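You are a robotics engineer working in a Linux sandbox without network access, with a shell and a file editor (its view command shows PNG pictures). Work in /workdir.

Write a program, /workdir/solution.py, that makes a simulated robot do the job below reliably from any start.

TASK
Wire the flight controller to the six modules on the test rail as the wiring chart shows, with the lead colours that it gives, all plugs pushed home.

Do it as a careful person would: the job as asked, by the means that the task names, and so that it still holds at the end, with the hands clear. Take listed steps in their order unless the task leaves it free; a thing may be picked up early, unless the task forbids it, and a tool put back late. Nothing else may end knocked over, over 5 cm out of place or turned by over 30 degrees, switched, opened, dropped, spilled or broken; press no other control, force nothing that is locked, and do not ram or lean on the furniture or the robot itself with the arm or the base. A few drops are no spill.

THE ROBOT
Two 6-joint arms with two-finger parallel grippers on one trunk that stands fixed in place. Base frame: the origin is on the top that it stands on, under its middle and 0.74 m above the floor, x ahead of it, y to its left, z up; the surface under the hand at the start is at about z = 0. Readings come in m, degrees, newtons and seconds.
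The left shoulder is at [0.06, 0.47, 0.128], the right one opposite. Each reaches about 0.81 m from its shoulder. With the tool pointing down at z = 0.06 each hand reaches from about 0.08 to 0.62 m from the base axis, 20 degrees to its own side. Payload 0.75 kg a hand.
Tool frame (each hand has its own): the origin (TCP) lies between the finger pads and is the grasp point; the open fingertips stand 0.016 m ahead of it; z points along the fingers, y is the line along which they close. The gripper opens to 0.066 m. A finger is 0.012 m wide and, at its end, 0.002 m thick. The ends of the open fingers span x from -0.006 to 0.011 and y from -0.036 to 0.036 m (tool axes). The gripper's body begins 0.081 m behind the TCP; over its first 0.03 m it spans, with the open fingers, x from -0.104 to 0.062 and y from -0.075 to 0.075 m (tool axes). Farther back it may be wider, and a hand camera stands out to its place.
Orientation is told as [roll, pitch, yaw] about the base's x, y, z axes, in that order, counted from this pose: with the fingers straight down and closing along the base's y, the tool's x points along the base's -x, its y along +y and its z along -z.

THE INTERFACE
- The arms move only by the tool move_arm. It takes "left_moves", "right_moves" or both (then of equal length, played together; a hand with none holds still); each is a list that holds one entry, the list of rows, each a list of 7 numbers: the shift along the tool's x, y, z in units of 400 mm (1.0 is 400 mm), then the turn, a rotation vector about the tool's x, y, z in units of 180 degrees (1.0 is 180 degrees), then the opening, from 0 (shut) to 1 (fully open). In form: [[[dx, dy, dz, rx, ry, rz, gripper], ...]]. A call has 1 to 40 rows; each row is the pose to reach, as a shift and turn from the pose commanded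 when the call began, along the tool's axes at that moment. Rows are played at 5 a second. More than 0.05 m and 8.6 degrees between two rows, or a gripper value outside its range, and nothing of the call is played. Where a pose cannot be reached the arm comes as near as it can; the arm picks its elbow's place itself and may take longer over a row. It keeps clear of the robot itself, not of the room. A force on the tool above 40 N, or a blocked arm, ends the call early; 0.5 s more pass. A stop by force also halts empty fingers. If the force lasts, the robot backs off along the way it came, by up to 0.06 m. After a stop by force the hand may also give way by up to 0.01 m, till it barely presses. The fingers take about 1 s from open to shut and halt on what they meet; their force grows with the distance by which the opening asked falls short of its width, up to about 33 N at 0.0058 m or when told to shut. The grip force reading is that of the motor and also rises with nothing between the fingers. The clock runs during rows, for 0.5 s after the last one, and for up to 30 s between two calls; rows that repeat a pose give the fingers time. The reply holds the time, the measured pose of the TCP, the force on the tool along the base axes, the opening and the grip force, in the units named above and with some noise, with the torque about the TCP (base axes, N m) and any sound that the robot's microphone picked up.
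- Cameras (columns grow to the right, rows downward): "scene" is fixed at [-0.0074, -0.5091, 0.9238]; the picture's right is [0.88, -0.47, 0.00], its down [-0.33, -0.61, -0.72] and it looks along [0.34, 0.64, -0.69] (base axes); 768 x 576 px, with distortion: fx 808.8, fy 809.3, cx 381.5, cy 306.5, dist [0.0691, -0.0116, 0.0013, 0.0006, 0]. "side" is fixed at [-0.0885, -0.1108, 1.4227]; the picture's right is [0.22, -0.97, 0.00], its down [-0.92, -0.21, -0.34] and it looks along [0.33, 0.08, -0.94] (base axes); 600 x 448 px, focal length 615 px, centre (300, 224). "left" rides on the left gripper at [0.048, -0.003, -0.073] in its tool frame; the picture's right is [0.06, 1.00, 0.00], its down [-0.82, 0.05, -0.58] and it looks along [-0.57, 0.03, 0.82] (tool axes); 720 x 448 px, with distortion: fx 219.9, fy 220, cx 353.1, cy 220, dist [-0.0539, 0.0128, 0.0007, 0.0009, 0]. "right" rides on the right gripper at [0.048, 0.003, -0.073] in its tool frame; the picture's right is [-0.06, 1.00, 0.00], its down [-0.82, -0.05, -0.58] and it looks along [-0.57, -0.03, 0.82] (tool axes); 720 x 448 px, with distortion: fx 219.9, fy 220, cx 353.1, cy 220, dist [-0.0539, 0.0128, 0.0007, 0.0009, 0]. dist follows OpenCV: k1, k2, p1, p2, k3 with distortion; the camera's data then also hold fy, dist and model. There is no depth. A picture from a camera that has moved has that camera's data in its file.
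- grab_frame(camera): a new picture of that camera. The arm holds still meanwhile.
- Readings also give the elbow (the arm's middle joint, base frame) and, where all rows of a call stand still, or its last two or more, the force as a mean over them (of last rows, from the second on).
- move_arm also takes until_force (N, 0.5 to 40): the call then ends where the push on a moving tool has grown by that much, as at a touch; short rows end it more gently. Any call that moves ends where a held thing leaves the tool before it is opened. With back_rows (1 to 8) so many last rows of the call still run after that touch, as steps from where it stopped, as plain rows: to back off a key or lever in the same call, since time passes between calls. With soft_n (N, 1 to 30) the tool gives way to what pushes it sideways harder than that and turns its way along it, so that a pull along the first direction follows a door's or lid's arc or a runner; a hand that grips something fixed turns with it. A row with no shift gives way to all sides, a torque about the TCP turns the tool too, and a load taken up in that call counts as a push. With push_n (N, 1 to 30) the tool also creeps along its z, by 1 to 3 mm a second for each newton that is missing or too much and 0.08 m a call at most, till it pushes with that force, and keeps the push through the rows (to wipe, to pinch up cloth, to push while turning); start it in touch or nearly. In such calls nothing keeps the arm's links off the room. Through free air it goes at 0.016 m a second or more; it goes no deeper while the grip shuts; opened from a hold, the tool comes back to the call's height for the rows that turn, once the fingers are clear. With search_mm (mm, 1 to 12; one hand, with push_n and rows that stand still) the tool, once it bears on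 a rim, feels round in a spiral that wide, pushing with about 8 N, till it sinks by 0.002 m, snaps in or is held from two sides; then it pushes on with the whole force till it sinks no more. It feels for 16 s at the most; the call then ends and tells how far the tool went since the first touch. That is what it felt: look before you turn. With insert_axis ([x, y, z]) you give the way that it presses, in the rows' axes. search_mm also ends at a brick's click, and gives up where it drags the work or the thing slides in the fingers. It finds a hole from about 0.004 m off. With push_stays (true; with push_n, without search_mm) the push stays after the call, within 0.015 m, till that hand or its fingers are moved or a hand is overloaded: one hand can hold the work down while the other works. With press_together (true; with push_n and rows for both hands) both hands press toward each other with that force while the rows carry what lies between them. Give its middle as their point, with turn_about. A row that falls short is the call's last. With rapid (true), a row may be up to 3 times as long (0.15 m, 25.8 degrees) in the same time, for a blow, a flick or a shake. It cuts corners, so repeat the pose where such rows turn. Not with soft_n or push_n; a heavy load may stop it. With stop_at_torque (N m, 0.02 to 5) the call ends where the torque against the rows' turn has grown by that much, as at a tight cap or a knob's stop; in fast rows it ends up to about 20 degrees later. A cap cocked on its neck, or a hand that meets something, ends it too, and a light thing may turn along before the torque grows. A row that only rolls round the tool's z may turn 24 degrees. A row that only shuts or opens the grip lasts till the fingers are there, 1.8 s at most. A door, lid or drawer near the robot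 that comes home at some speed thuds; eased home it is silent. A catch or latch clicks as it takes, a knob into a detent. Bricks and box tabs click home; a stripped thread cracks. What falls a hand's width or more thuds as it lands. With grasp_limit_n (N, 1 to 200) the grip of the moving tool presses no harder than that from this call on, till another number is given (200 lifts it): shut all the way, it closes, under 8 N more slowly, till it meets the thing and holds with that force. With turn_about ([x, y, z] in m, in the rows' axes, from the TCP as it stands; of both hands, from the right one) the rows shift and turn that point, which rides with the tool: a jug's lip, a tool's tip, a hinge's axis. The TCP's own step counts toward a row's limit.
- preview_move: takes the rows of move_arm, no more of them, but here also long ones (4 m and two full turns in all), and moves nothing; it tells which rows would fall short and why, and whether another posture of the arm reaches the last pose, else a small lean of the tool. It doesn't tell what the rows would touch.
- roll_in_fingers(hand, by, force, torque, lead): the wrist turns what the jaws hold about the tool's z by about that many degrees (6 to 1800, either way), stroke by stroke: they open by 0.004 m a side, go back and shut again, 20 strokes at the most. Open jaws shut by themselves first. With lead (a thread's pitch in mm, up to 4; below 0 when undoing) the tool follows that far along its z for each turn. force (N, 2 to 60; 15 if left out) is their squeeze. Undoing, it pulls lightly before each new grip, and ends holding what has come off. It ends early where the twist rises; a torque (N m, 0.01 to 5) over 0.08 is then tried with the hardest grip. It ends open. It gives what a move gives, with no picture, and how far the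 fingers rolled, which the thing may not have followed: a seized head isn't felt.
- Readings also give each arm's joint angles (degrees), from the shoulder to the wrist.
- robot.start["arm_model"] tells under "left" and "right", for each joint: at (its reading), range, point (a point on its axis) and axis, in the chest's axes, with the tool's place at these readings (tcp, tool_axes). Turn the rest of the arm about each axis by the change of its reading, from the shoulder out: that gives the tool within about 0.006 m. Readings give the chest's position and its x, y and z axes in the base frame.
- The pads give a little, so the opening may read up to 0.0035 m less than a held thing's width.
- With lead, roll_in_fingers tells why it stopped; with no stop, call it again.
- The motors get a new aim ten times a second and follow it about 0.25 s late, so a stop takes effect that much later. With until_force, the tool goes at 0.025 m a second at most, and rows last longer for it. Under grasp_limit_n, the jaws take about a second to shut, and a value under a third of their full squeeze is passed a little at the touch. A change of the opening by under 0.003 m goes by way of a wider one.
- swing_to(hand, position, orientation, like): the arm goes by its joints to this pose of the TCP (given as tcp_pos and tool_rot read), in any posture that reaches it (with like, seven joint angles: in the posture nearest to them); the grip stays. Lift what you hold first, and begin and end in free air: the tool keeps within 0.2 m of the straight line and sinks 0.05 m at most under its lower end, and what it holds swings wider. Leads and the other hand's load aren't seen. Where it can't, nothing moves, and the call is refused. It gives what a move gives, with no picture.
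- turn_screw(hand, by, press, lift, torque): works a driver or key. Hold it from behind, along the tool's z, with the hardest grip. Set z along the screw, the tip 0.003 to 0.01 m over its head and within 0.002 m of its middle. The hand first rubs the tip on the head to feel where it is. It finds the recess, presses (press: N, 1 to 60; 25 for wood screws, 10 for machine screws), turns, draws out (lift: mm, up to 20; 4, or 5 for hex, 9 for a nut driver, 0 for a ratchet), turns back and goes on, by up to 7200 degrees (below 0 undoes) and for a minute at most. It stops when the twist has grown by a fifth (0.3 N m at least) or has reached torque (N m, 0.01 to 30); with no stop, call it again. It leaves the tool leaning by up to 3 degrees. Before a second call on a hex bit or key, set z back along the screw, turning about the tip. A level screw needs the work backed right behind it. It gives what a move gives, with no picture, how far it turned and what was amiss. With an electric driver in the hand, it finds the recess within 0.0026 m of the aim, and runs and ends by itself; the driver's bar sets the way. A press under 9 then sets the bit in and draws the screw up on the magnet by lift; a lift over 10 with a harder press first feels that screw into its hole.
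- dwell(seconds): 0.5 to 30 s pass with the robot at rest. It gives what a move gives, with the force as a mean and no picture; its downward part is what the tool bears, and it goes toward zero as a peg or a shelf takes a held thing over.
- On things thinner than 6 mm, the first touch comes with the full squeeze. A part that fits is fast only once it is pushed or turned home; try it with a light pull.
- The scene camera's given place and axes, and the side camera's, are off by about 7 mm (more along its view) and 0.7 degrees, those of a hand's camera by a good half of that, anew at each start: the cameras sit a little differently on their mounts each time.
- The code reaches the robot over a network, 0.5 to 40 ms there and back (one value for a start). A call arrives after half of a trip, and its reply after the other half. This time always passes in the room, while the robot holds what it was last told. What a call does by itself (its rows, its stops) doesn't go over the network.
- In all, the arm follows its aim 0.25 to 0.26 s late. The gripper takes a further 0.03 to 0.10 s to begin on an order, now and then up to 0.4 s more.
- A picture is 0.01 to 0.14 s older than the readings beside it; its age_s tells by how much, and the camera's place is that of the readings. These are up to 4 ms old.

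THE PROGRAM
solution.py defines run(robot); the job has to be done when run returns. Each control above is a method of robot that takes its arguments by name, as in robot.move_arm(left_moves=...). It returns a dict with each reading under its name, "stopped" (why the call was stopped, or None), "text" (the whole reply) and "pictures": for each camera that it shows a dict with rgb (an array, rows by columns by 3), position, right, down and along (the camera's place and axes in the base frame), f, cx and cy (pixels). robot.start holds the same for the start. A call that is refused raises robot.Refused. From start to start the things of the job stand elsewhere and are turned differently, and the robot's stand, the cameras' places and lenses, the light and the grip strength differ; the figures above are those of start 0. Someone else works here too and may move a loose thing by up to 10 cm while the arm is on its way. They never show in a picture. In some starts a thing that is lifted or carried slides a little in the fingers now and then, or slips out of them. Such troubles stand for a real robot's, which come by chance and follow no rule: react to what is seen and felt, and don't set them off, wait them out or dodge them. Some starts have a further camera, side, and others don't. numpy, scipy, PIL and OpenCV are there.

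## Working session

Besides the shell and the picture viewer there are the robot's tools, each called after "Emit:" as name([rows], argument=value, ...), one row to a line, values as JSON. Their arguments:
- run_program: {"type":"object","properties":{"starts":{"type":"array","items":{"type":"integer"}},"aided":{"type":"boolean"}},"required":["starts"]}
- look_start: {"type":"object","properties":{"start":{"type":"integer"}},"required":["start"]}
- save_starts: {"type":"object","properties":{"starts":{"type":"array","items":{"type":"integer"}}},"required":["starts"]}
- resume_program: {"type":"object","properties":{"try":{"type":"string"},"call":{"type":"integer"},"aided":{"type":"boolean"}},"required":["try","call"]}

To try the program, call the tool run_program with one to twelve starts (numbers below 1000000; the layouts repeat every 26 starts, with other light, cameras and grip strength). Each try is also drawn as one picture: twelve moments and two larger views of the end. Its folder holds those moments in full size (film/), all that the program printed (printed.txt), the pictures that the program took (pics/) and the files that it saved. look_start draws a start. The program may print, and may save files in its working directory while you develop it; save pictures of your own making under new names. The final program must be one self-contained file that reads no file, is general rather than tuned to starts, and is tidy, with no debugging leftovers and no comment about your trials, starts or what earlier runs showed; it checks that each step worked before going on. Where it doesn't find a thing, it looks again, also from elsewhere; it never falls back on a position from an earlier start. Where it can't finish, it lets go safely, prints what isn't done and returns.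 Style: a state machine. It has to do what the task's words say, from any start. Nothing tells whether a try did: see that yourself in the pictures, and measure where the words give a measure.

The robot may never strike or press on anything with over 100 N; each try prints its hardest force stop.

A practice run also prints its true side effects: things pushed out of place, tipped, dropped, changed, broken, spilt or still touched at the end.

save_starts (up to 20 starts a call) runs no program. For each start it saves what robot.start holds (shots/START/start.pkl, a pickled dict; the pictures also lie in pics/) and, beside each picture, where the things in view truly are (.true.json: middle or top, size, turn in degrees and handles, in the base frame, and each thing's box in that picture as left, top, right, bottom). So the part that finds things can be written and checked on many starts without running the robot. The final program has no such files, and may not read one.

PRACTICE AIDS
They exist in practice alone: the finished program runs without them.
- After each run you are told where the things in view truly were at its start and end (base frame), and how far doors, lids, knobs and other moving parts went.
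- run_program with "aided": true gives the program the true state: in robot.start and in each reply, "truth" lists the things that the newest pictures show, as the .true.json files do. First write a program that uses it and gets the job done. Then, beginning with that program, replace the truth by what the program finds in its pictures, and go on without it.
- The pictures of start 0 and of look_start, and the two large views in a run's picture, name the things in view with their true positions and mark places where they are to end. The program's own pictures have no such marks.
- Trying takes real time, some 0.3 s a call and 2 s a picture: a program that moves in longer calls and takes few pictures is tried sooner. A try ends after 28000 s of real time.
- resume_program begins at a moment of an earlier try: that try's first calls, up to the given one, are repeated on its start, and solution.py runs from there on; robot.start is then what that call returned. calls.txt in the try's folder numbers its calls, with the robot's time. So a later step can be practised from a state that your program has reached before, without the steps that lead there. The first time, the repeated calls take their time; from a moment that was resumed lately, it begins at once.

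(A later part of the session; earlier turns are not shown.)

```bash
cd /workdir && sed -n 1,700p solution.py
```

```text
"""Wire the flight controller to the six modules on the test rail, as the wiring chart shows."""
import functools
import itertools
from collections import Counter, namedtuple

import cv2
import numpy as np
from scipy.optimize import least_squares, linear_sum_assignment
from scipy.sparse import coo_matrix
from scipy.sparse.csgraph import connected_components
from scipy.spatial.distance import cdist
from scipy.spatial.transform import Rotation

# The robot (m, s, radians).
FINGERS_DOWN = np.diag([-1.0, 1.0, -1.0])
FULL_OPENING = 0.066
ROW_TIME, ROW_TURN, MOST_LAG = 0.2, np.radians(7), 0.06
EASY_STRETCH, MOST_STRETCH, FOOT_RANGE, HAND_RANGE = 0.92, 0.965, 0.21, 0.585
TRUNK_RADIUS, FOOT_RADIUS = 0.045, 0.075
FINGER_END = np.array([0.003, 0.0, 0.016])          # middle of the fingers' ends, tool axes
FINGER_OUTLINE = np.array([[-0.010, -0.0002, -0.058], [-0.0025, -0.0002, 0.0163], [0.0085, -0.0002, 0.0165],
                           [0.0085, 0.002, 0.0165], [0.017, 0.028, -0.030], [0.019, 0.07, -0.040]])
JOINT_LEAD = np.radians([[-0.2, -0.9, -0.45, -0.15, -0.3, -0.2], [0.2, 0.2, 0.45, 0.35, 0.2, 0.2]])
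LEAD_RANGE = np.radians([0.7, 2.0, 2.4, 1.0, 1.2, 0.7])
ERROR_SPREAD = np.array([1e-5] + [0.035] * 5 + [0.007] * 3 + [0.004] * 2 + [0.008])

# The rail, in its own frame: x = 0 is its face, y = 0 the controller's middle, z = 0 the bench.
PORT_Y = 0.029 * (2.5 - np.arange(6))
MODULE_Y = np.array([0.245, 0.190, 0.135, -0.135, -0.190, -0.245])
SOCKET_Y = np.r_[PORT_Y, MODULE_Y]
SOCKET_Z = 0.021
SOCKET_RIM, SOCKET_MOUTH = np.array([0.0128, 0.0074]), np.array([0.0110, 0.0056])

# A plug, in its own frame: x toward its tip from the middle of its body, y along its width.
BODY_HALF, TIP = np.array([0.010, 0.007, 0.005]), 0.017
CABLE_RADIUS, CABLE_LENGTH, CABLE_STEP, CABLE_STEPS = 0.00175, 0.34, 0.005, 68
PLAN_STEP, PLAN_Z = 0.001, 0.004

# Paints as they look in white light, and how far (degrees) their hue may stray.
PAINTS = {"red": ((180, 35, 35), 11), "orange": ((235, 115, 38), 11), "yellow": ((205, 168, 25), 13),
          "green": ((50, 140, 68), 22), "blue": ((48, 100, 200), 20), "purple": ((78, 44, 150), 18)}
CONTROLLER_PAINT = (40, 95, 72)
LEADS = ("white", "yellow", "orange", "red", "green", "blue")
LYING_SPREAD = (0.01, 0.01, 0.0005, 0.05, 0.05, 0.4)
LOOSE_SPREAD = (0.005, 0.005, 0.003, 0.3, 0.2, 0.2)
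SEATED_SPREAD = (0.004, 0.001, 0.0007, 0.02, 0.03, 0.03)
HELD_SPREAD = (0.003, 0.0004, 0.003, 0.015, 0.2, 0.015)
RAIL_DEPTH, RAIL_END = 0.048, 0.285
BENCH_DEPTH, BENCH_END = 0.43, 0.325
RAIL_BOXES = [((-0.007, -RAIL_END, -0.01), (RAIL_DEPTH + 0.007, RAIL_END, 0.007)),
              ((0.0, -0.267, 0.0), (RAIL_DEPTH, 0.267, 0.046)),
              ((0.008, -0.262, 0.0), (RAIL_DEPTH, 0.262, 0.058)),
              ((0.018, 0.115, 0.0), (RAIL_DEPTH, 0.155, 0.085)), ((0.018, -0.155, 0.0), (RAIL_DEPTH, -0.115, 0.085))]

# Handling.
TILTS = (0, 10, 20, 30)
LEAST_LEAN, MOST_LEAN = 5, 45                       # beyond these a pushing hand would meet the rail, or the cables
EASY_ROLL, MOST_ROLL, MOST_BANK = 8, 40, 25
PLUG_OPENING, CABLE_OPENING, PINCH_Z = 0.024, 0.016, -0.0003
CABLE_SQUEEZE, FULL_SQUEEZE = 12, 200
MOST_HOISTS, MOST_SETBACKS, MOST_STEPS = 4, 10, 100
MAP_CORNER, MAP_STEP, MAP_SHAPE = np.array([0.14, 0.48]), 0.004, (170, 240)


# --------------------------------------------------------------------------- geometry

def pose(rotation=np.eye(3), place=(0, 0, 0)):
    matrix = np.eye(4)
    matrix[:3, :3], matrix[:3, 3] = rotation, place
    return matrix


def turn(vector):
    return cv2.Rodrigues(np.asarray(vector, float))[0]


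def turn_vector(rotation):
    return Rotation.from_matrix(rotation).as_rotvec()


def euler(roll, pitch, yaw):
    return Rotation.from_euler("xyz", [roll, pitch, yaw], degrees=True).as_matrix()


def inverse(matrix):
    return pose(matrix[:3, :3].T, -matrix[:3, :3].T @ matrix[:3, 3])


def apply(matrix, points):
    return np.asarray(points) @ matrix[:3, :3].T + matrix[:3, 3]


def shifted(matrix, shift):
    return pose(place=shift) @ matrix


def difference(goal, present):
    """Shift and turn from one pose to another, along the fixed axes."""
    return np.r_[goal[:3, 3] - present[:3, 3], turn_vector(goal[:3, :3] @ present[:3, :3].T)]


def nudged(matrix, step):
    return pose(turn(step[3:]) @ matrix[:3, :3], matrix[:3, 3] + step[:3])


def hand_pose(place, tilt=0.0, yaw=0.0):
    """The fingers point down, leaning forward by tilt, turned about the vertical by yaw (degrees)."""
    return pose(euler(0, -tilt, yaw) @ FINGERS_DOWN, place)


def wrapped(degrees):
    return (degrees + 180.0) % 360.0 - 180.0


def bearing(vectors):
    """The direction of vectors on the bench, in degrees."""
    return np.degrees(np.arctan2(vectors[..., 1], vectors[..., 0]))


def towards(degrees):
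    return np.stack([np.cos(np.radians(degrees)), np.sin(np.radians(degrees))], -1)


def vertex(before, at, after):
    """Where the parabola through three samples has its top, from the middle one."""
    bend = before - 2 * at + after
    return float(np.clip(0.5 * (before - after) / bend, -1, 1)) if bend < 0 else 0.0


# --------------------------------------------------------------------------- pictures

class Picture:
    """A hand camera's picture. Its pose follows the arm's calibration and is told in the arm's frame."""

    def __init__(self, arm, data):
        self.arm, self.rgb = arm, np.ascontiguousarray(data["rgb"])
        self.focal = np.array([data["f"], data.get("fy", data["f"])])
        self.centre = np.array([data["cx"], data["cy"]]) - 0.5
        self.dist = np.array(data.get("dist", np.zeros(5)), float)
        u, _, v = np.linalg.svd(np.stack([data["right"], data["down"], data["along"]], 1))
        self.read_pose = pose(u @ v, data["position"])
        self.read_tool, self.joints, self.opening = arm.reading, arm.joints, arm.opening
        self.features, self.layers, self.shadow = None, None, 0.0
        self.refresh()

    def pose_with(self, errors):
        return self.arm.bend(self.joints, errors[:6]) @ self.read_pose @ pose(turn(errors[6:9]), errors[9:12])

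    def refresh(self):
        self.pose = self.arm.frame @ self.pose_with(self.arm.errors)
        self.tool = self.arm.frame @ self.arm.bend(self.joints, self.arm.errors[:6]) @ self.read_tool
        self.clear = self.clear_of_fingers(0.0)
        self.clear_inside = self.clear_of_fingers(0.0012)

    def pixels(self, seen):
        """Pixels of points that are given in the camera's own axes."""
        depth = np.maximum(seen[..., 2], 1e-4)
        x, y = np.clip(seen[..., 0] / depth, -4, 4), np.clip(seen[..., 1] / depth, -4, 4)
        k1, k2, p1, p2, k3 = self.dist
        r2 = x * x + y * y
        gain = 1 + r2 * (k1 + r2 * (k2 + r2 * k3))
        return self.centre + self.focal * np.stack([x * gain + 2 * p1 * x * y + p2 * (r2 + 2 * x * x),
                                                    y * gain + p1 * (r2 + 2 * y * y) + 2 * p2 * x * y], -1)

    def project(self, points):
        return self.pixels(apply(inverse(self.pose), points))

    def rays(self, pixels):
        """Unit directions through pixels, in the camera's own axes."""
        lens = np.array([[self.focal[0], 0, self.centre[0]], [0, self.focal[1], self.centre[1]], [0, 0, 1]])
        flat = cv2.undistortPointsIter(np.asarray(pixels, float).reshape(-1, 1, 2), lens, self.dist,
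                                       None, None, (3, 30, 1e-9))[:, 0]
        rays = np.c_[flat, np.ones(len(flat))]
        return rays / np.linalg.norm(rays, axis=1)[:, None]

    def shows(self, point):
        """Whether a point lies within the picture."""
        seen = apply(inverse(self.pose), point)
        pixel = self.pixels(seen)
        return bool(seen[2] > 0.02 and (pixel > 0).all() and (pixel < self.rgb.shape[1::-1]).all())

    def clear_of_fingers(self, pad):
        """1 where the gripper doesn't hide the room; with a pad, also what lies between its fingers."""
        height, width = self.rgb.shape[:2]
        clear = np.ones((height, width), np.float32)
        for side in (1, -1):
            corners = (FINGER_OUTLINE + [0, self.opening / 2 + pad, 0]) * [1, side, 1]
            outline = np.concatenate([np.linspace(a, b, 8) for a, b in zip(corners, corners[1:])])
            line = self.project(apply(self.tool, outline))
            edge = width if side > 0 else -1
            line = np.r_[[[line[0, 0], height]], line, [[edge, line[-1, 1]], [edge, height]]]
            cv2.fillPoly(clear, [np.round(line * 8).astype(np.int32)], 0, shift=3)
        return clear

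    def sample(self, layer, points):
        """A layer of the picture, read where a grid of points falls; 0 outside it."""
        return read_at(layer, self.project(points))


def read_at(layer, pixels):
    """A layer's values at a list or a grid of pixels; 0 outside it."""
    pixels = np.asarray(pixels, np.float32)
    return cv2.remap(layer, pixels[..., 0], pixels[..., 1], cv2.INTER_LINEAR).reshape(pixels.shape[:-1] + layer.shape[2:])


def grid(origin, across, down, columns, rows):
    """Points of a plane, one for each pixel of a flat view of it."""
    return (np.asarray(origin) + np.arange(columns)[None, :, None] * np.asarray(across)
            + np.arange(rows)[:, None, None] * np.asarray(down))


# --------------------------------------------------------------------------- the arm

class Arm:
    """One arm. Poses are true ones, in the rail's frame once that is known; 'reading' and 'aim' are the motors'."""

    def __init__(self, robot, name):
        self.robot, self.name = robot, name
        model = robot.start["arm_model"][name]
        chest = np.array(robot.start["chest position"])
        self.used = [j for j, axis in enumerate(model["axis"]) if np.any(axis)]
        self.axes = np.array(model["axis"])[self.used]
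        self.axes /= np.linalg.norm(self.axes, axis=1)[:, None]
        self.points = np.array(model["point"])[self.used] + chest
        self.zero = np.radians(model["at"])[self.used]
        self.limits = np.radians(model["range"])[self.used]
        u, _, v = np.linalg.svd(np.array(model["tool_axes"]).T)
        self.tool_at_zero = pose(u @ v, np.array(model["tcp"]) + chest)
        self.wrist = apply(inverse(self.tool_at_zero), self.points[4])
        self.length = np.linalg.norm(self.points[[2, 4]] - self.points[[1, 2]], axis=1).sum()
        self.errors, self.heard = np.zeros(12), ""
        self.frame = np.eye(4)
        self.read(robot.start)
        self.aim, self.aim_known, self.grip = self.reading, False, min(1.0, self.opening / FULL_OPENING)
        self.lead, self.way = JOINT_LEAD.copy(), np.zeros(6, int)
        self.survey, self.room, self.white, self.mat = [], None, None, None

    # -- kinematics

    def chain(self, joints):
        """The tool's pose and its Jacobian."""
        link, lines = np.eye(4), []
        for axis, point, angle in zip(self.axes, self.points, joints - self.zero):
            lines.append((link[:3, :3] @ axis, apply(link, point)))
            rotation = turn(axis * angle)
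            link = link @ pose(rotation, point - rotation @ point)
        tool = link @ self.tool_at_zero
        axes, points = np.array(lines).transpose(1, 0, 2)
        return tool, np.c_[np.cross(axes, tool[:3, 3] - points), axes].T

    def bend(self, joints, offsets):
        """What offsets of the joints do to the hand."""
        return self.chain(joints + offsets)[0] @ inverse(self.chain(joints)[0])

    def solve(self, goal, joints):
        """Joint angles for a pose, and how far (m) they fall short of it."""
        weight = np.array([1, 1, 1, 0.2, 0.2, 0.2])
        for _ in range(40):
            tool, jacobian = self.chain(joints)
            miss, jacobian = weight * difference(goal, tool), weight[:, None] * jacobian
            if np.linalg.norm(miss) < 1e-6:
                break
            step = np.linalg.solve(jacobian.T @ jacobian + 1e-5 * np.eye(6), jacobian.T @ miss)
            joints = np.clip(joints + step / max(1, np.abs(step).max() / 0.3), *self.limits.T)
        return joints, np.linalg.norm(miss)

    def joints_for(self, goal, start=None):
        """The joint readings at which the hand truly has this pose, and how far they fall short."""
        goal, start = inverse(self.frame) @ goal, (self.joints if start is None else start) + self.errors[:6]
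        joints, short = self.solve(goal, start)
        if joints[5] in self.limits[5]:             # the wrist has to roll the other way round
            joints, short = min((joints, short), self.solve(goal, joints * [1, 1, 1, 1, 1, -1]), key=lambda way: way[1])
        return joints - self.errors[:6], short

    def stretch(self, goal):
        """The share of its length that the arm needs for a pose."""
        return np.linalg.norm(apply(goal, self.wrist) - self.shoulder) / self.length

    def cramped(self, goal):
        """Whether a low pose brings the gripper too near to the arm's own foot or to the trunk."""
        from_foot, from_trunk = (np.linalg.norm(goal[:2, 3] - place[:2]) for place in (self.shoulder, self.frame[:, 3]))
        return goal[2, 3] < 0.12 and (from_foot < 0.185 + 0.08 * np.linalg.norm(goal[:2, 2]) or from_trunk < 0.12)

    def reaches(self, *goals):
        """Whether the hand can go through these poses, one after the other, without unwinding its wrist between them."""
        joints = None
        for goal in goals:
            if self.stretch(goal) > MOST_STRETCH or self.cramped(goal):
                return False
            before, (joints, short) = joints, self.joints_for(goal, joints)
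            if short > 1e-4 or np.minimum(joints - self.limits[:, 0], self.limits[:, 1] - joints).min() < np.radians(3):
                return False
            if before is not None and abs(joints[5] - before[5]) > np.pi:
                return False
        return True

    def leaned(self, goal):
        """A pose in free air, its fingers leaned outward as far as the arm's length asks."""
        axis = np.cross(goal[:3, 3] - self.shoulder, (0, 0, 1))
        trials = [pose(turn(axis / np.linalg.norm(axis) * angle) @ goal[:3, :3], goal[:3, 3]) for angle in np.radians(range(0, 41, 5))]
        return next((trial for trial in trials if self.stretch(trial) < EASY_STRETCH), trials[-1])

    @property
    def shoulder(self):
        return apply(self.frame, self.points[1])

    @property
    def tool(self):
        return self.frame @ self.bend(self.joints, self.errors[:6]) @ self.reading

    # -- talking to the robot

    def read(self, reply):
        name = self.name
        self.reading = pose(euler(*reply[name + "_tool_rot"]) @ FINGERS_DOWN, reply[name + "_tcp_pos"])
        self.angles = list(reply[name + "_joint angles"])
        self.joints = self.solve(self.reading, np.radians(self.angles)[self.used])[0]
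        self.opening, self.squeeze = reply[name + "_opening"], reply[name + "_grip_force"]
        self.force = np.array(reply[name + "_contact_force"])
        self.stopped, self.text = reply["stopped"], reply["text"]
< truncated lines 321-415 >
...]) < within

    def ease(self):
        """Stay, but stop pressing on what the hand touches."""
        return self.play([self.chain(self.joints + self.lead.mean(0))[0]])

    def fingers(self, opening, rest=2, squeeze=FULL_SQUEEZE):
        return self.play([self.aim], grip=opening / FULL_OPENING, rest=rest, grasp_limit_n=squeeze)


# --------------------------------------------------------------------------- self-calibration

def features_of(picture):
    if picture.features is None:
        mask = cv2.erode((picture.clear > 0).astype(np.uint8), np.ones((11, 11)))
        sift = cv2.SIFT_create(contrastThreshold=0.02, enable_precise_upscale=True)
        keys, words = sift.detectAndCompute(cv2.cvtColor(picture.rgb, cv2.COLOR_RGB2GRAY), mask)
        small = [k for k, key in enumerate(keys) if key.size < 9]
        picture.features = (np.array([keys[k].pt for k in small]), words[small]) if len(small) > 2 else ([], [])
    return picture.features


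def feature_tracks(pictures, poses):
    """Features seen in three pictures or more: for each sighting its picture, its track and its pixel."""
    found = [features_of(picture) for picture in pictures]
    first = np.cumsum([0] + [len(pixels) for pixels, _ in found])
    usable = [i for i, (pixels, _) in enumerate(found) if len(pixels)]
    rays = {i: pictures[i].rays(found[i][0]) @ poses[i][:3, :3].T for i in usable}
    links = [(0, 0)]
    for i, j in itertools.combinations(usable, 2):
        for best, second in cv2.BFMatcher().knnMatch(found[i][1], found[j][1], 2):
            if best.distance < 0.72 * second.distance:
                normal = np.cross(poses[j][:3, 3] - poses[i][:3, 3], rays[i][best.queryIdx])
                if abs(normal @ rays[j][best.trainIdx]) < 0.06 * np.linalg.norm(normal):
                    links.append((first[i] + best.queryIdx, first[j] + best.trainIdx))
    graph = coo_matrix((np.ones(len(links)), np.array(links).T), shape=(first[-1] + 1,) * 2)
    track = connected_components(graph, directed=False)[1][:-1]
    shot = np.repeat(np.arange(len(pictures)), np.diff(first))
    counts = np.zeros((len(track) + 1, len(pictures)), int)
    np.add.at(counts, (track, shot), 1)
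    keep = ((counts.sum(1) >= 3) & (counts.max(1) == 1))[track]
    pixels = np.concatenate([np.reshape(pixels, (-1, 2)) for pixels, _ in found])
    return shot[keep], np.unique(track[keep], return_inverse=True)[1], pixels[keep]


def summed(index, values):
    total = np.zeros((index.max() + 1,) + values.shape[1:])
    np.add.at(total, index, values)
    return total


def calibrate(arm):
    """Bundle adjustment of the survey pictures: finds the joints' offsets and how the camera sits on the hand.

    Leaves the points that it found in arm.room (base frame). False if the pictures don't bear it out."""
    pictures, errors = arm.survey, arm.errors.copy()

    def poses_with(values):
        return np.array([picture.pose_with(values) for picture in pictures])

    def misses(poses, points):
        seen = np.einsum("nji,nj->ni", poses[shot, :3, :3], points[track] - poses[shot, :3, 3])
        return pictures[0].pixels(seen) - pixels

    poses = poses_with(errors)
    shot, track, pixels = feature_tracks(pictures, poses)
    if len(shot) < 150:
        return False
    rays = np.einsum("nij,nj->ni", poses[shot, :3, :3], pictures[0].rays(pixels))
    across = np.eye(3) - rays[:, :, None] * rays[:, None, :]
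    points = np.linalg.solve(summed(track, across) + 1e-9 * np.eye(3), summed(track, across @ poses[shot, :3, 3:]))[..., 0]
    far = np.linalg.norm(points[track] - poses[shot, :3, 3], axis=1)
    wild = summed(track, (np.linalg.norm(misses(poses, points), axis=1) > 18) | (far > 0.8) | (far < 0.03)) > 0
    keep = ~wild[track]
    if keep.sum() < 150:
        return False
    shot, track, pixels, points = shot[keep], (np.cumsum(~wild) - 1)[track[keep]], pixels[keep], points[~wild]

    for step in range(18):
        miss = misses(poses, points)
        weight = 4 / (1 + (miss ** 2).sum(1) / max(0.3, 5 * 0.75 ** step) ** 2)
        by_error = np.stack([misses(poses_with(errors + d), points) - miss for d in 1e-6 * np.eye(12)], -1) / 1e-6
        by_point = np.stack([misses(poses, points + d) - miss for d in 1e-6 * np.eye(3)], -1) / 1e-6
        weighted = (by_point * weight[:, None, None]).transpose(0, 2, 1)
        own = np.linalg.inv(summed(track, weighted @ by_point) + 10 * np.eye(3))
        mixed, pull = summed(track, weighted @ by_error), summed(track, weighted @ miss[..., None])
        normal = (np.einsum("n,nai,naj->ij", weight, by_error, by_error) + np.diag(ERROR_SPREAD ** -2.0)
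                  - np.einsum("pai,paj->ij", mixed, own @ mixed))
        slope = (np.einsum("n,nai,na->i", weight, by_error, miss) + errors / ERROR_SPREAD ** 2
                 - np.einsum("pai,pa->i", mixed, (own @ pull)[..., 0]))
        change = -np.linalg.solve(normal, slope)
        errors, points = errors + change, points - (own @ (pull + mixed @ change[:, None]))[..., 0]
        poses = poses_with(errors)

    miss = np.linalg.norm(misses(poses, points), axis=1)
    if np.median(miss) > 0.6:
        return False
    arm.errors, arm.room = errors, points[summed(track, miss > 1) == 0]
    for picture in pictures:
        picture.refresh()
    return True


# --------------------------------------------------------------------------- the rail

def on_rail(points, margin=0.0):
    return (points[..., 0] > -margin) & (points[..., 0] < RAIL_DEPTH + margin) & (np.abs(points[..., 1]) < RAIL_END + margin)


def paleness(picture):
    return picture.rgb.min(2).astype(np.float32)


def socket_pattern(size, margin):
    """A socket's dark mouth in its pale rim, at so many metres a pixel."""
    half = np.ceil((SOCKET_RIM / 2 + margin) / size).astype(int)
    y, z = np.meshgrid(*[np.abs(np.arange(-n, n + 1)) * size for n in half])

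    def inside(extent):
        return np.clip((extent[0] / 2 - y) / size + 0.5, 0, 1) * np.clip((extent[1] / 2 - z) / size + 0.5, 0, 1)

    pattern = 0.25 + 0.75 * inside(SOCKET_RIM) - 0.85 * inside(SOCKET_MOUTH)
    return cv2.GaussianBlur(pattern.astype(np.float32), (0, 0), 0.0005 / size, borderType=cv2.BORDER_REPLICATE)


def spot_controller(picture):
    """The best match to the controller's row of numbered sockets: its score, and the rail's frame in the arm's."""
    size, best = 0.001, (0.0, None)
    face = np.full((31, 175), 0.25, np.float32)
    socket = socket_pattern(size, 0.001)
    rows, columns = np.array(socket.shape) // 2
    for number, y in enumerate(PORT_Y, 1):
        column = int(round(87 - y / size))
        face[23 - rows:24 + rows, column - columns:column + columns + 1] = socket
        digit = np.zeros((31 * 4, 175 * 4), np.uint8)
        cv2.putText(digit, str(number), (4 * column - 20, 58), cv2.FONT_HERSHEY_SIMPLEX, 2.0, 255, 7)
        face += cv2.resize(digit, face.shape[::-1], interpolation=cv2.INTER_AREA) / np.float32(255)
    face = cv2.GaussianBlur(face, (0, 0), 0.8)
    pale, (x0, y0, _) = paleness(picture), picture.pose[:3, 3]
    for yaw in (-9, -6, -3, 0, 3, 6, 9):
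        for ahead in np.arange(0.06, 0.34, 0.005):
            frame = pose(euler(0, 0, yaw), (x0, y0, 0)) @ pose(place=(ahead, 0, 0))
            points = apply(frame, grid((0, 0.25, SOCKET_Z + 0.043), (0, -size, 0), (0, 0, -size), 500, 71))
            scores = cv2.matchTemplate(picture.sample(pale, points), face, cv2.TM_CCOEFF_NORMED)
            _, score, _, (column, row) = cv2.minMaxLoc(scores)
            if score > best[0]:
                best = score, pose(frame[:3, :3], points[row + 23, column + 87] - [0, 0, SOCKET_Z])
    return best


def sight_sockets(picture):
    """The points of the rail's face where something shows that looks like a socket."""
    size, eye = 0.0004, picture.pose[:3, 3]
    pattern = socket_pattern(size, 0.0002)
    points = grid((0, eye[1] + 0.16, SOCKET_Z + 0.04), (0, -size, 0), (0, 0, -size), 800, 200)
    where = picture.project(points)
    scores = cv2.matchTemplate(read_at(paleness(picture), where), pattern, cv2.TM_CCOEFF_NORMED)
    hidden = (read_at(picture.clear, where) < 0.99).astype(np.float32)
    hidden = cv2.matchTemplate(hidden, np.ones_like(pattern), cv2.TM_CCORR) > 0.5
    peaks = (scores > 0.55) & (scores >= cv2.dilate(scores, np.ones((15, 15)))) & ~hidden
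    marks = []
    for row, column in np.argwhere(peaks[1:-1, 1:-1]) + 1:
        offset = [0, vertex(*scores[row, column - 1:column + 2]), vertex(*scores[row - 1:row + 2, column])]
        marks.append(points[row + pattern.shape[0] // 2, column + pattern.shape[1] // 2] - size * np.array(offset))
    return [mark for mark in marks if -eye[0] / ((mark - eye) ** 2).sum() > 2.6]


def set_frame(arm, frame):
    arm.frame = frame
    for picture in arm.survey:
        picture.refresh()


def on_face(eyes, marks, change):
    """Where the rays from eyes through marks meet the rail's face after a change of the frame."""
    start, ray = apply(change, eyes), (marks - eyes) @ change[:3, :3].T
    return (start - ray * start[:, :1] / ray[:, :1])[:, 1:]


def vote_on_rail(eyes, marks, span):
    """The change of the frame, within a span along the rail, that brings the most marks onto sockets."""
    best, cell = (0, np.eye(4)), 0.0015
    for yaw, ahead in itertools.product(np.arange(-9, 9.1, 0.5), np.arange(-0.03, 0.031, 0.003)):
        change = pose(euler(0, 0, yaw), marks.mean(0) + (ahead, 0, 0)) @ pose(place=-marks.mean(0))
        y, z = on_face(eyes, marks, change).T
        votes, by_y, by_z = np.histogram2d((SOCKET_Y - y[:, None]).ravel(), np.repeat(SOCKET_Z - z, len(SOCKET_Y)),
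                                           (np.arange(-span, span, cell), np.arange(-0.015, 0.015, cell)))
        _, count, _, (column, row) = cv2.minMaxLoc(cv2.GaussianBlur(votes, (0, 0), 1.2))
        if count > best[0]:
            best = count, shifted(change, (0, by_y[row] + cell / 2, by_z[column] + cell / 2))
    return best[1]


def fit_rail(arm, span=0.075):
    """Move the arm's frame till the sockets in its survey pictures lie where the rail has them. True if they do."""
    foot = arm.points[0] * [1, 1, 0]
    for reach in (None, 0.004, 0.002):
        sightings = [(picture.pose[:3, 3], mark) for picture in arm.survey for mark in sight_sockets(picture)]
        if len(sightings) < 8:
            return False
        eyes, marks = np.array(sightings).transpose(1, 0, 2)
        if reach is None:
            set_frame(arm, vote_on_rail(eyes, marks, span) @ arm.frame)
            continue
        sockets = np.c_[SOCKET_Y[np.abs(marks[:, 1:2] - SOCKET_Y).argmin(1)], np.full(len(marks), SOCKET_Z)]
        near = np.linalg.norm(marks[:, 1:] - sockets, axis=1) < 1.5 * reach
        if near.sum() < 8:
            return False
        eyes, marks, sockets = eyes[near], marks[near], sockets[near]
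        fineness = -eyes[:, :1] / ((marks - eyes) ** 2).sum(1)[:, None] / 0.002

        def misses(step):
            change = nudged(np.eye(4), step)
            return np.r_[((on_face(eyes, marks, change) - sockets) * fineness).ravel(), apply(change @ arm.frame, foot)[2] / 0.001]

        fit = least_squares(misses, np.zeros(6), loss="cauchy", f_scale=reach / 0.002, x_scale=0.001)
        set_frame(arm, nudged(np.eye(4), fit.x) @ arm.frame)
    good = np.hypot(*fit.fun[:-1].reshape(-1, 2).T) < 2
    return good.sum() >= 10 and len(set(sockets[good, 0])) >= 4


# --------------------------------------------------------------------------- colours

def ramp(value, low, high):
    return np.clip((value - low) / (high - low), 0, 1)


def tint(rgb):
    """Colour without brightness as a complex number: 0 for grey, its angle the hue."""
    rgb = np.asarray(rgb, np.float32) + 2
    red, green, blue = np.moveaxis(rgb / rgb.sum(-1, keepdims=True), -1, 0)
    return (red - (green + blue) / 2) + 1j * np.float32(0.866) * (green - blue)


def shades(picture):
    """For each pixel, how surely it shows each paint, something white or of metal, or something black."""
    if picture.layers is None:
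        rgb = picture.rgb / picture.arm.white
        smooth = cv2.GaussianBlur(rgb, (0, 0), 0.5)
        colour, light = tint(smooth), smooth.mean(2)
        mat = picture.arm.mat
        is_mat = (np.abs(colour - mat) < 0.45 * abs(mat)) * picture.clear
        coarse = [cv2.resize(layer, None, fx=1 / 8, fy=1 / 8, interpolation=cv2.INTER_AREA) for layer in (light * is_mat, is_mat)]
        near, weight = [cv2.GaussianBlur(layer, (0, 0), 1.5) + 0.02 * cv2.GaussianBlur(layer, (0, 0), 10) for layer in coarse]
        light = light / cv2.resize((near + 1e-3) / (weight + 1e-5), light.shape[::-1])
        layers = {}
        for name, (paint, spread) in PAINTS.items():
            share = (colour - 0.6 * mat) / (tint(paint) - 0.6 * mat)
            stray = np.abs(np.degrees(np.angle(share))) / spread
            layers[name] = ramp(np.abs(share), 0.25, 0.7) * ramp(stray, 1.3, 0.7) * ramp(light, 0.15, 0.3)
        grey = ramp((colour / mat).real, 0.9, 0.3)
        layers["white"] = ramp(light + (0.45 + picture.shadow) * grey, 1.25, 1.85) * ramp(np.abs(colour), 0.16, 0.09)
        layers["black"] = ramp(light, 0.75, 0.4) * ramp(np.abs(colour), 0.3, 0.15)
        picture.layers = {name: layer.astype(np.float32) for name, layer in layers.items()}
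    return picture.layers


def learn_colours(arm):
    """The camera's colour cast from the brightest grey things behind the rail, and the tint of the bench."""
    behind = grid((0.06, 0.25, 0.0), (0, -0.005, 0), (0.003, 0, 0.005), 100, 50)
    bench = grid((-0.02, 0.25, 0.0), (0, -0.005, 0), (-0.005, 0, 0), 100, 50)
    seen = [np.concatenate([picture.sample(picture.rgb, points)[picture.sample(picture.clear, points) > 0.99]
                            for picture in arm.survey]).astype(np.float32) for points in (behind, bench)]
    grey = seen[0][(np.abs(tint(seen[0])) < 0.1) & (seen[0].min(1) > 110) & (seen[0].max(1) < 250)]
    white = np.median(grey / grey.mean(1, keepdims=True), 0) if len(grey) else np.ones(3)
    arm.white = white.astype(np.float32)
    arm.mat = tint(np.median(seen[1], 0) / arm.white)


# --------------------------------------------------------------------------- plugs

def block(start, end, width, height, bevel):
    """Corners of a bevelled block that lies along x."""
    signs = np.array(list(itertools.product((-1, 1), repeat=3)))
    half = np.array([end - start, width, height]) / 2
    return np.concatenate([signs * (half - bevel * (1 - axis)) for axis in np.eye(3)]) + [(start + end) / 2, 0, 0]


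def cone(start, end, first, last):
    angles = np.arange(10) * np.pi / 5
    return np.array([(x, r * np.cos(a), r * np.sin(a)) for x, r in ((start, first), (end, last)) for a in angles])


PARTS = {"shell": block(0.009, TIP, 0.0102, 0.0053, 0.0004), "body": block(-0.010, 0.010, 0.014, 0.010, 0.0009),
         "boot": cone(-0.010, -TIP, 0.0029, 0.002), "stub": cone(-TIP, -0.024, 0.00175, 0.00175)}
```

```bash
cd /workdir && grep -n "def save" -A4 off.py; sed -n 1330,1640p solution.py
```

```text
23:def save(name,rows):
24-    cv2.imwrite(f'/workdir/tmp/{name}.png',np.vstack([np.hstack(r) for r in rows])[...,::-1])
25-def draw(p,plug,im,col=(255,255,0),S=1,o=(0,0)):
26-    for sh in outlines(p,plug):
27-        if sh.part!='stub': cv2.polylines(im,[np.round(((sh.pixels-o+0.5)*S-0.5)*16).astype('i4')],True,col,1,cv2.LINE_AA,4)
    swing = heading - pinch.heading
    return swing - np.copysign(180, swing) * (np.abs(swing) > 120) * (len(lead.open) == 2)


def hoist_path(hoist):
    """The hand's poses to peel a pinched cable off the bench, to carry it, and to lay it down."""
    arm, pinch, place = hoist.arm, hoist.pinch, hoist.place
    swing, ahead, top = swing_of(hoist.lead, pinch, hoist.heading), towards(hoist.heading) * pinch.hang, pinch.hang + 0.03

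    def hand(point, height, share):
        return arm.leaned(fingers_at((*point, height), 0, pinch.yaw + share * swing))

    over = pinch.place + 0.75 * (pinch.tips - pinch.place)
    over[0] = min(over[0], -0.04)
    over += (arm.shoulder[:2] - over) * (1 - np.clip(apart(over, arm.shoulder), FOOT_RANGE, HAND_RANGE) / apart(over, arm.shoulder))
    return ([hand(pinch.place + along * (over - pinch.place), up * top, 0) for along, up in ((0.2, 0.27), (0.63, 0.6), (1, 1))],
            [hand((over + place + 0.9 * ahead) / 2, top, 0.5), hand(place + 0.9 * ahead, top, 1)],
            [hand(place + along * ahead, up * pinch.hang + 0.005, 1) for along, up in ((0.85, 0.9), (0.53, 0.68), (0.18, 0.32), (0, 0))])


class Planner:
    """Picks the next step. A lead is wired only once the room that it sweeps is free of the other loose ones."""

    def __init__(self, arms, leads, record):
        self.arms, self.record, self.all_leads = arms, record, leads
        self.leads = [lead for lead in leads if len(lead.points)]
        self.loose = [lead for lead in self.leads if len(lead.open) == 2]
        self.wired = [lead for lead in self.leads if len(lead.open) < 2]
        self.gaps = {lead: gaps_from(lead.points) for lead in self.leads}
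        self.crowding = {lead: LEAD_PLACES.crowding(self.gaps[lead], 0.02 if lead in self.loose else 0.035) for lead in self.leads}
        self.loops = {lead: LEAD_PLACES.crowding(gaps_from(lead.loop(), True), 0.025) for lead in self.leads if lead.open}
        self.pinch, self.unreadiness = functools.cache(self.pinch), functools.cache(self.unreadiness)
        self.hoist_to, self.hardship = functools.cache(self.hoist_to), functools.cache(self.hardship)

    def near_robot(self, hands):
        return sum(ramp(apart(hands, place), radius + 0.125, radius + 0.1) for place, radius in posts(self.arms))

    def remoteness(self, socket, hands):
        """0 where a hand that gets to this socket has an easy reach, 1 where none reaches."""
        arms = [arm for arm in self.arms if arm.stretch(grasp_on(seated(socket), TILTS[-1])) < MOST_STRETCH]
        return ramp(np.min([apart(hands, arm.shoulder) for arm in arms or self.arms], 0), HAND_RANGE - 0.055, HAND_RANGE - 0.015)

    # -- single plugs

    def other_plugs(self, plug=None):
        """The plugs that the fingers keep off; in a deadlock they may brush them."""
        return [end for lead in self.leads for end in lead.ends if end is not plug and not self.record.deadlock]

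    def take(self, lead, plug, socket):
        """The best way to take a plug: straight to its socket if an arm can. None if no hand gets at it."""
        ways = []
        for arm, tilt in itertools.product(self.arms, TILTS):
            hand = grasp_on(plug, tilt)
            pushing = seated(socket) @ inverse(plug) @ hand
            stretch, lean = arm.stretch(pushing), lean_of(pushing)
            direct = stretch < MOST_STRETCH and LEAST_LEAN < lean < MOST_LEAN
            cost = (abs(lean - 20) / 40 + 0.3 * (arm is not self.arms[0]) + 10 * max(arm.stretch(hand) - EASY_STRETCH, 0)
                    + (30 * max(stretch - EASY_STRETCH, 0) if direct else 5) + self.record.misfits[socket, arm.name, tilt])
            ways.append((cost, hand, Take(lead, arm, plug, socket, tilt, direct)))
        for _, hand, take in sorted(ways, key=lambda way: way[0]):
            if take.arm.reaches(hand) and has_room(self.arms, hand, PLUG_OPENING, self.other_plugs(plug)):
                return take
        return None

    def takes(self, lead):
        """How to take each of a lead's loose plugs, in the best order. None if the lead has to be laid down anew."""
        if len(lead.plugs) < len(lead.open) or lead.colour in self.record.awkward:
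            return None
        plugs = lead.plugs[::-1] if len(lead.open) == 2 and lead.winding() < 0 else lead.plugs
        takes = [self.take(lead, plug, socket) for plug, socket in zip(plugs, lead.open)]
        if None in takes:
            return None
        if len(takes) == 2:
            outward = [side * (SOCKET_Y[take.socket] - take.plug[1, 3]) for side, take in zip((1, -1), takes)]
            costs = [abs(way) + 10 * max(-0.02 - way, 0) + 0.3 * (not take.direct) for way, take in zip(outward, takes)]
            takes = takes[::-1] if costs[1] < costs[0] else takes
        return takes

    def plug_costs(self, lead, plug, socket, arm):
        """What speaks against each place for a plug of this lead, to be laid there by this arm."""
        places, twins = PLUG_PLACES, [end for end in lead.ends if end is not plug]
        cost = 2 * sum(places.crowding(self.gaps[other], 0.018) for other in self.leads if other is not lead)
        cost += 2 * apart(places.tip, seated(socket)[:, 3]) + np.abs(places.heading) / 150
        for twin in twins[:1]:
            half = lead.course[:CABLE_STEPS // 3] if twin is lead.ends[0] else lead.course[-CABLE_STEPS // 3:]
            slack = places.at(2 * TIP) - boot_of(twin)[:2]
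            needed = np.linalg.norm(slack, axis=1) + 0.0004 * np.abs(wrapped(bearing(slack) - places.heading)) + 0.045
            cost += places.crowding(gaps_from(np.r_[half, plug_points(twin)]), 0.02) + 10 * ramp(needed, CABLE_LENGTH - 0.02, CABLE_LENGTH)
        hands = places.at(TIP + 0.06)
        return (cost + 5 * self.remoteness(socket, hands) + 10 * ramp(apart(hands, arm.shoulder), HAND_RANGE - 0.045, HAND_RANGE)
                + 10 * self.near_robot(places.at(TIP)))

    def plug_places(self, take):
        """The poses in which to lay down a plug that doesn't go straight to its socket, the best first."""
        order = np.argsort(self.plug_costs(take.lead, take.plug, take.socket, take.arm))[:40]
        return [pose(euler(0, 0, PLUG_PLACES.heading[k]), (*PLUG_PLACES.at(TIP)[k], BODY_HALF[2])) for k in order]

    # -- whole leads

    def pinch(self, lead, arm):
        """Where this arm can pinch a cable, clear of the others: a loose lead at its middle, else near its loose end."""
        whole, way = len(lead.open) == 2, 1 if lead.plugs else -1
        course, showing, steps = lead.course[::way], lead.showing[::way], np.arange(len(lead.course))
        if len(course) < 8:
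            return None
        best = 6 if not whole else CABLE_STEPS // 2 if len(lead.ends) == 1 and way == 1 else len(course) // 2
        around = np.concatenate([np.zeros((0, 2)), *map(plug_points, lead.ends)] + [other.points for other in self.leads if other is not lead])
        gaps = np.minimum(distances(course, around), (cdist(course, course) + (np.abs(steps[:, None] - steps) < 7)).min(1))
        costs = (np.abs(steps - best) / 8 + 4 * ramp(gaps, 0.018, 0.007) + 2 * ramp(showing, 0.25, 0.05)
                 + 3 * (cdist(course, self.record.missed) < 0.015).sum(1) + 4 * self.near_robot(course))
        usable = (gaps > 0.005) & (showing > 0.05) & (apart(course, arm.shoulder) < HAND_RANGE + 0.07) & (steps > 2) & (steps < len(course) - (3 if whole else 16))
        for k in np.argsort(costs)[usable[np.argsort(costs)]][:20]:
            heading = bearing(course[k - 2] - course[k + 2])
            tips = (course[0] + course[-1]) / 2 if whole else course[0]
            hang = min(CABLE_STEP * (CABLE_STEPS // 2 + abs(k - best)) + 0.022 if whole else CABLE_STEP * k + 2 * TIP, 0.23)
            waist = bearing(course[k] - arm.shoulder[:2])
            wrist = wrapped(2 * (heading - waist)) / 2
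            for tilt, yaw in itertools.product((0, 14, -14, 25, -25), (waist + wrist, waist + wrist - np.copysign(180, wrist))):
                hand = fingers_at((*course[k], PINCH_Z), tilt, yaw)
                if abs(yaw - waist) < 125 and abs(yaw) < 150 and has_room(self.arms, hand, CABLE_OPENING, self.other_plugs()) and arm.reaches(hand):
                    if whole:
                        heading += 90 * np.sign(wrapped(bearing(tips - course[k]) - heading))
                    cost = costs[k] / 4 + abs(tilt) / 60 + 0.2 * (arm is not self.arms[0])
                    return Pinch(cost, course[k], tilt, yaw, wrapped(heading), hang, tips)
        return None

    def hardship(self, lead, arm, places):
        """What speaks against each place: the hand's way to it, and that the lead was laid there in vain."""
        pinch = self.pinch(lead, arm)
        hands = places.at(pinch.hang)
        wrist = pinch.yaw + swing_of(lead, pinch, places.heading) - bearing(hands - arm.shoulder[:2])
        barred = (self.near_robot(hands) + ramp(np.abs(wrist), 155, 170) + ramp(-hands[:, 0] - BENCH_DEPTH, 0.005, 0.025)
                  + ramp(apart(places.at(0.1 * pinch.hang), arm.shoulder), HAND_RANGE, HAND_RANGE + 0.015))
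        in_vain = sum(ramp(apart(hands, place), 0.05, 0.02) for place in self.record.laid.get(lead.colour, []))
        return pinch.cost + 20 * barred + 2 * in_vain

    def hoist_to(self, lead, arm, places, k):
        """The step that lifts a lead to one of the places; None if the arm doesn't reach all the way."""
        pinch = self.pinch(lead, arm)
        hoist = Hoist(lead, arm, pinch, places.at(pinch.hang)[k], places.heading[k])
        peel, carry, lay = hoist_path(hoist)
        return hoist if arm.reaches(peel[-1], *carry, lay[-1]) else None

    def best_hoist(self, lead, places, costs):
        """The cheapest place to which a lead can be lifted, by costs for each arm: (cost, its number, the step), or None."""
        ways = []
        for arm in self.arms:
            if self.pinch(lead, arm):
                total = costs(arm) + self.hardship(lead, arm, places)
                ways += [(total[k], k, arm) for k in np.argsort(total)[:40]]
        for cost, k, arm in sorted(ways, key=lambda way: way[0]):
            if self.hoist_to(lead, arm, places, k):
                return cost, k, self.hoist_to(lead, arm, places, k)
        return None

    def new_place(self, lead, costs):
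        costs = costs + 4 * sum(self.crowding[other] for other in self.wired) + 2 * self.near_robot(LEAD_PLACES.at(TIP))
        return self.best_hoist(lead, LEAD_PLACES, lambda arm: costs)

    def unreadiness(self, lead):
        """For each place of a lead, the steps that it would still need before it could be wired from there."""
        places, (left, right) = LEAD_PLACES, SOCKET_Y[lead.sockets]
        steps = np.maximum(ramp(places.tip[:, 1], left, left + 0.03), ramp(places.tip[:, 1], right, right - 0.03))
        steps = np.maximum(steps, ramp(places.tip[:, 0], -0.23, -0.26))
        for socket, side in zip(lead.sockets, (0.03, -0.03)):
            steps = np.maximum(steps, 0.8 * self.remoteness(socket, places.at(TIP + 0.06, side)))
        return steps + np.abs(places.heading) / 200 + apart(places.tip, np.array([0, (left + right) / 2]))

    def lies_ready(self, lead):
        left, right = SOCKET_Y[lead.sockets]
        return (right - 0.04 < np.mean([plug[1, 3] for plug in lead.plugs]) < left + 0.04 and abs(lead.winding()) == 1
                and all(abs(heading_of(plug)) < 85 and plug[0, 3] > -0.31 for plug in lead.plugs)
                and (lead.colour in self.record.laid or all(least_gap(self.gaps[other], lead.points) > 0.004 for other in self.wired)))

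    def clear_room(self, lead, points):
        """The cost of lifting the other loose leads out of the room that this one sweeps from these points, and the steps."""
        room = gaps_from(np.concatenate([lead.loop(), points]), True)
        in_room, crowding = LEAD_PLACES.crowding(room, 0.025), {other: self.crowding[other] for other in self.loose}
        blocking = [other for other in self.loose if other is not lead and self.record.hoists[other.colour] < MOST_HOISTS
                    and least_gap(room, other.points) < 0.004]
        total, steps = 0.0, []
        while blocking:
            ways = [self.new_place(other, 4 * in_room + 3 * sum(crowding[each] for each in crowding if each is not other)
                                   + 0.7 * self.unreadiness(other) + 0.15 * sum(self.loops[each] for each in self.loops if each is not other))
                    for other in blocking]
            if not any(ways):
                return total + 6 * len(blocking), steps
            cost, k, step = min(filter(None, ways), key=lambda way: way[0])
            total, crowding[step.lead] = total + 1 + cost, LEAD_PLACES.crowding(gaps_from(LEAD_PLACES.points[k]), 0.02)
            steps.append(step), blocking.remove(step.lead)
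        return total, steps

    def options(self, lead):
        """Ways to get a loose lead wired, as (cost, first step): from where it lies, or from a place before its sockets."""
        options, tired = [], self.record.hoists[lead.colour] >= MOST_HOISTS
        takes = self.takes(lead)
        if takes:
            cost, steps = self.clear_room(lead, lead.points)
            options.append((cost + sum(not take.direct for take in takes) + 30 * (not self.lies_ready(lead)), (steps + takes)[0]))
        if not (options and (tired or options[0][0] < 1.5)):
            way = self.new_place(lead, 3 * self.unreadiness(lead) + sum(self.crowding[other] for other in self.loose if other is not lead))
            if way:
                cost, steps = self.clear_room(lead, LEAD_PLACES.points[way[1]])
                under = [step for step in steps if least_gap(self.gaps[step.lead], LEAD_PLACES.points[way[1]]) < 0.012]
                options.append((1 + 0.3 * way[0] + cost + self.record.hoists[lead.colour], steps[0] if under else way[2]))
        return options

    def second_end(self, lead):
        """The next step for a lead with one plug home."""
        takes = self.takes(lead)
        if takes:
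            return takes[0]
        plug = lead.plugs[0] if lead.plugs else None
        near_rail = 3 * ramp(PLUG_PLACES.tip[:, 0], -0.10, -0.06)       # a hanging plug lands less exactly than a held one
        way = self.best_hoist(lead, PLUG_PLACES, lambda arm: self.plug_costs(lead, plug, lead.open[0], arm) + near_rail)
        return way and way[2]

    def last_resort(self, leads):
        """Where a hand gets at one plug of a lead alone, that one goes first and draws the rest out into the open."""
        takes = (self.take(lead, plug, socket) for lead in leads
                 for plug, socket in zip(sorted(lead.plugs, key=lambda plug: -plug[1, 3]), lead.open))
        return next(((take.lead.colour, take) for take in takes if take), None)

    def next_step(self, colours, current):
        """The next step for one of the leads of these colours, the current one if possible: (its colour, the step), or None."""
        for lead in self.wired:
            step = lead.open and lead.colour in colours and self.second_end(lead)
            if step:
                return lead.colour, step
        leads = [lead for lead in self.loose if lead.colour in colours]
        for group in ([lead for lead in leads if lead.colour == current], leads):
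            options = [(cost - 15 * lead.loop()[:, 0].min(), lead.colour, step) for lead in group for cost, step in self.options(lead)]
            if options:
                return min(options, key=lambda option: option[0])[1:]
        return self.last_resort(leads) if self.record.deadlock else None


class Record:
    """What the work so far has taught."""

    def __init__(self, deadlock=False):
        self.hoists, self.setbacks, self.misfits, self.deadlock = Counter(), Counter(), Counter(), deadlock
        self.awkward, self.missed = set(), np.zeros((0, 2))
        self.laid, self.put_down = {}, set()        # since a plug last went in: where leads were laid, whose plugs were put down


# --------------------------------------------------------------------------- the job

OVERVIEWS = [(-0.05, 0.19, 0.16, -15, 0), (-0.07, -0.10, 0.15, -3, 0), (-0.17, -0.15, 0.16, -15, 0),
             (-0.25, -0.04, 0.17, -25, 0), (-0.15, 0.11, 0.17, -20, 0)]
WIDE_VIEWS = [(-0.14, 0.33, 0.17, -15, 0), (0.0, 0.30, 0.17, 0, 0), (-0.03, -0.15, 0.17, 20, -45),
              (-0.33, 0.02, 0.17, -25, 0), (-0.20, -0.24, 0.17, 10, -90)]
CHECK_VIEWS = [(-0.03, y, 0.075, 25, 0) if y > -0.15 else (-0.04, -0.185, 0.075, 30, -15) for y in SOCKET_Y]


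class Job:
    """The state machine: each state is a method that returns the next one."""

    def __init__(self, robot):
        self.arms = self.left, self.right = Arm(robot, "left"), Arm(robot, "right")
        self.arm, self.wiring, self.home, self.record = self.right, {}, set(), Record()
        self.planner = self.current = self.step = self.plug = self.held = None
        self.surveys, self.steps, self.tries, self.crowded = 0, 0, 0, False

    def run(self, state):
        faults = 0
        while state:
            try:
                state = state()
            except Exception as fault:
                print(f"The step '{state.__name__}' broke off: {fault!r}")
                faults += 1
                self.steps += MOST_STEPS * (faults > 3)
                state = self.recover if faults < 6 else self.report

    # -- helpers

    def rise(self, height=0.11):
        if self.arm.tool[2, 3] < height - 0.02:
            self.arm.move(shifted(self.arm.tool, (0, 0, height - self.arm.tool[2, 3])))

    def park(self):
        self.rise()
        self.arm.move(self.arm.frame @ view_pose(REST[self.arm.name]), grip=1.0, speed=0.24)

    def use(self, arm):
        if arm is not self.arm:
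            self.park()
        self.arm = arm
        self.rise()

    def look_from(self, views):
        self.use(self.left)
        pictures = []
        for view in views:
            self.arm.move(view_pose(view), grip=1.0, speed=0.24, rest=1)
            pictures.append(self.arm.look())
        return pictures

    def plugged(self):
        return [(colour, socket) for colour, sockets in self.wiring.items() for socket in sockets if socket in self.home]

    def verify(self, plugs):
        """Look closely at these plugs, which count as home, and strike off those that aren't."""
        plugs = sorted(plugs, key=lambda plug: -SOCKET_Y[plug[1]])
        pictures = self.look_from(dict.fromkeys(CHECK_VIEWS[socket] for _, socket in plugs))
        for colour, socket in plugs:
            views = [picture for picture in pictures if picture.shows(seated(socket)[:3, 3]) and agreement(picture, colour, seated(socket)) is not None]
            plug, score = fit_plug(best_views(views, seated(socket)), colour, seated(socket), SEATED_SPREAD)
            gap = seated(socket)[0, 3] - plug[0, 3]
            if views and (score < 0.3 or (score > 0.55 and gap > 0.0018)):
```

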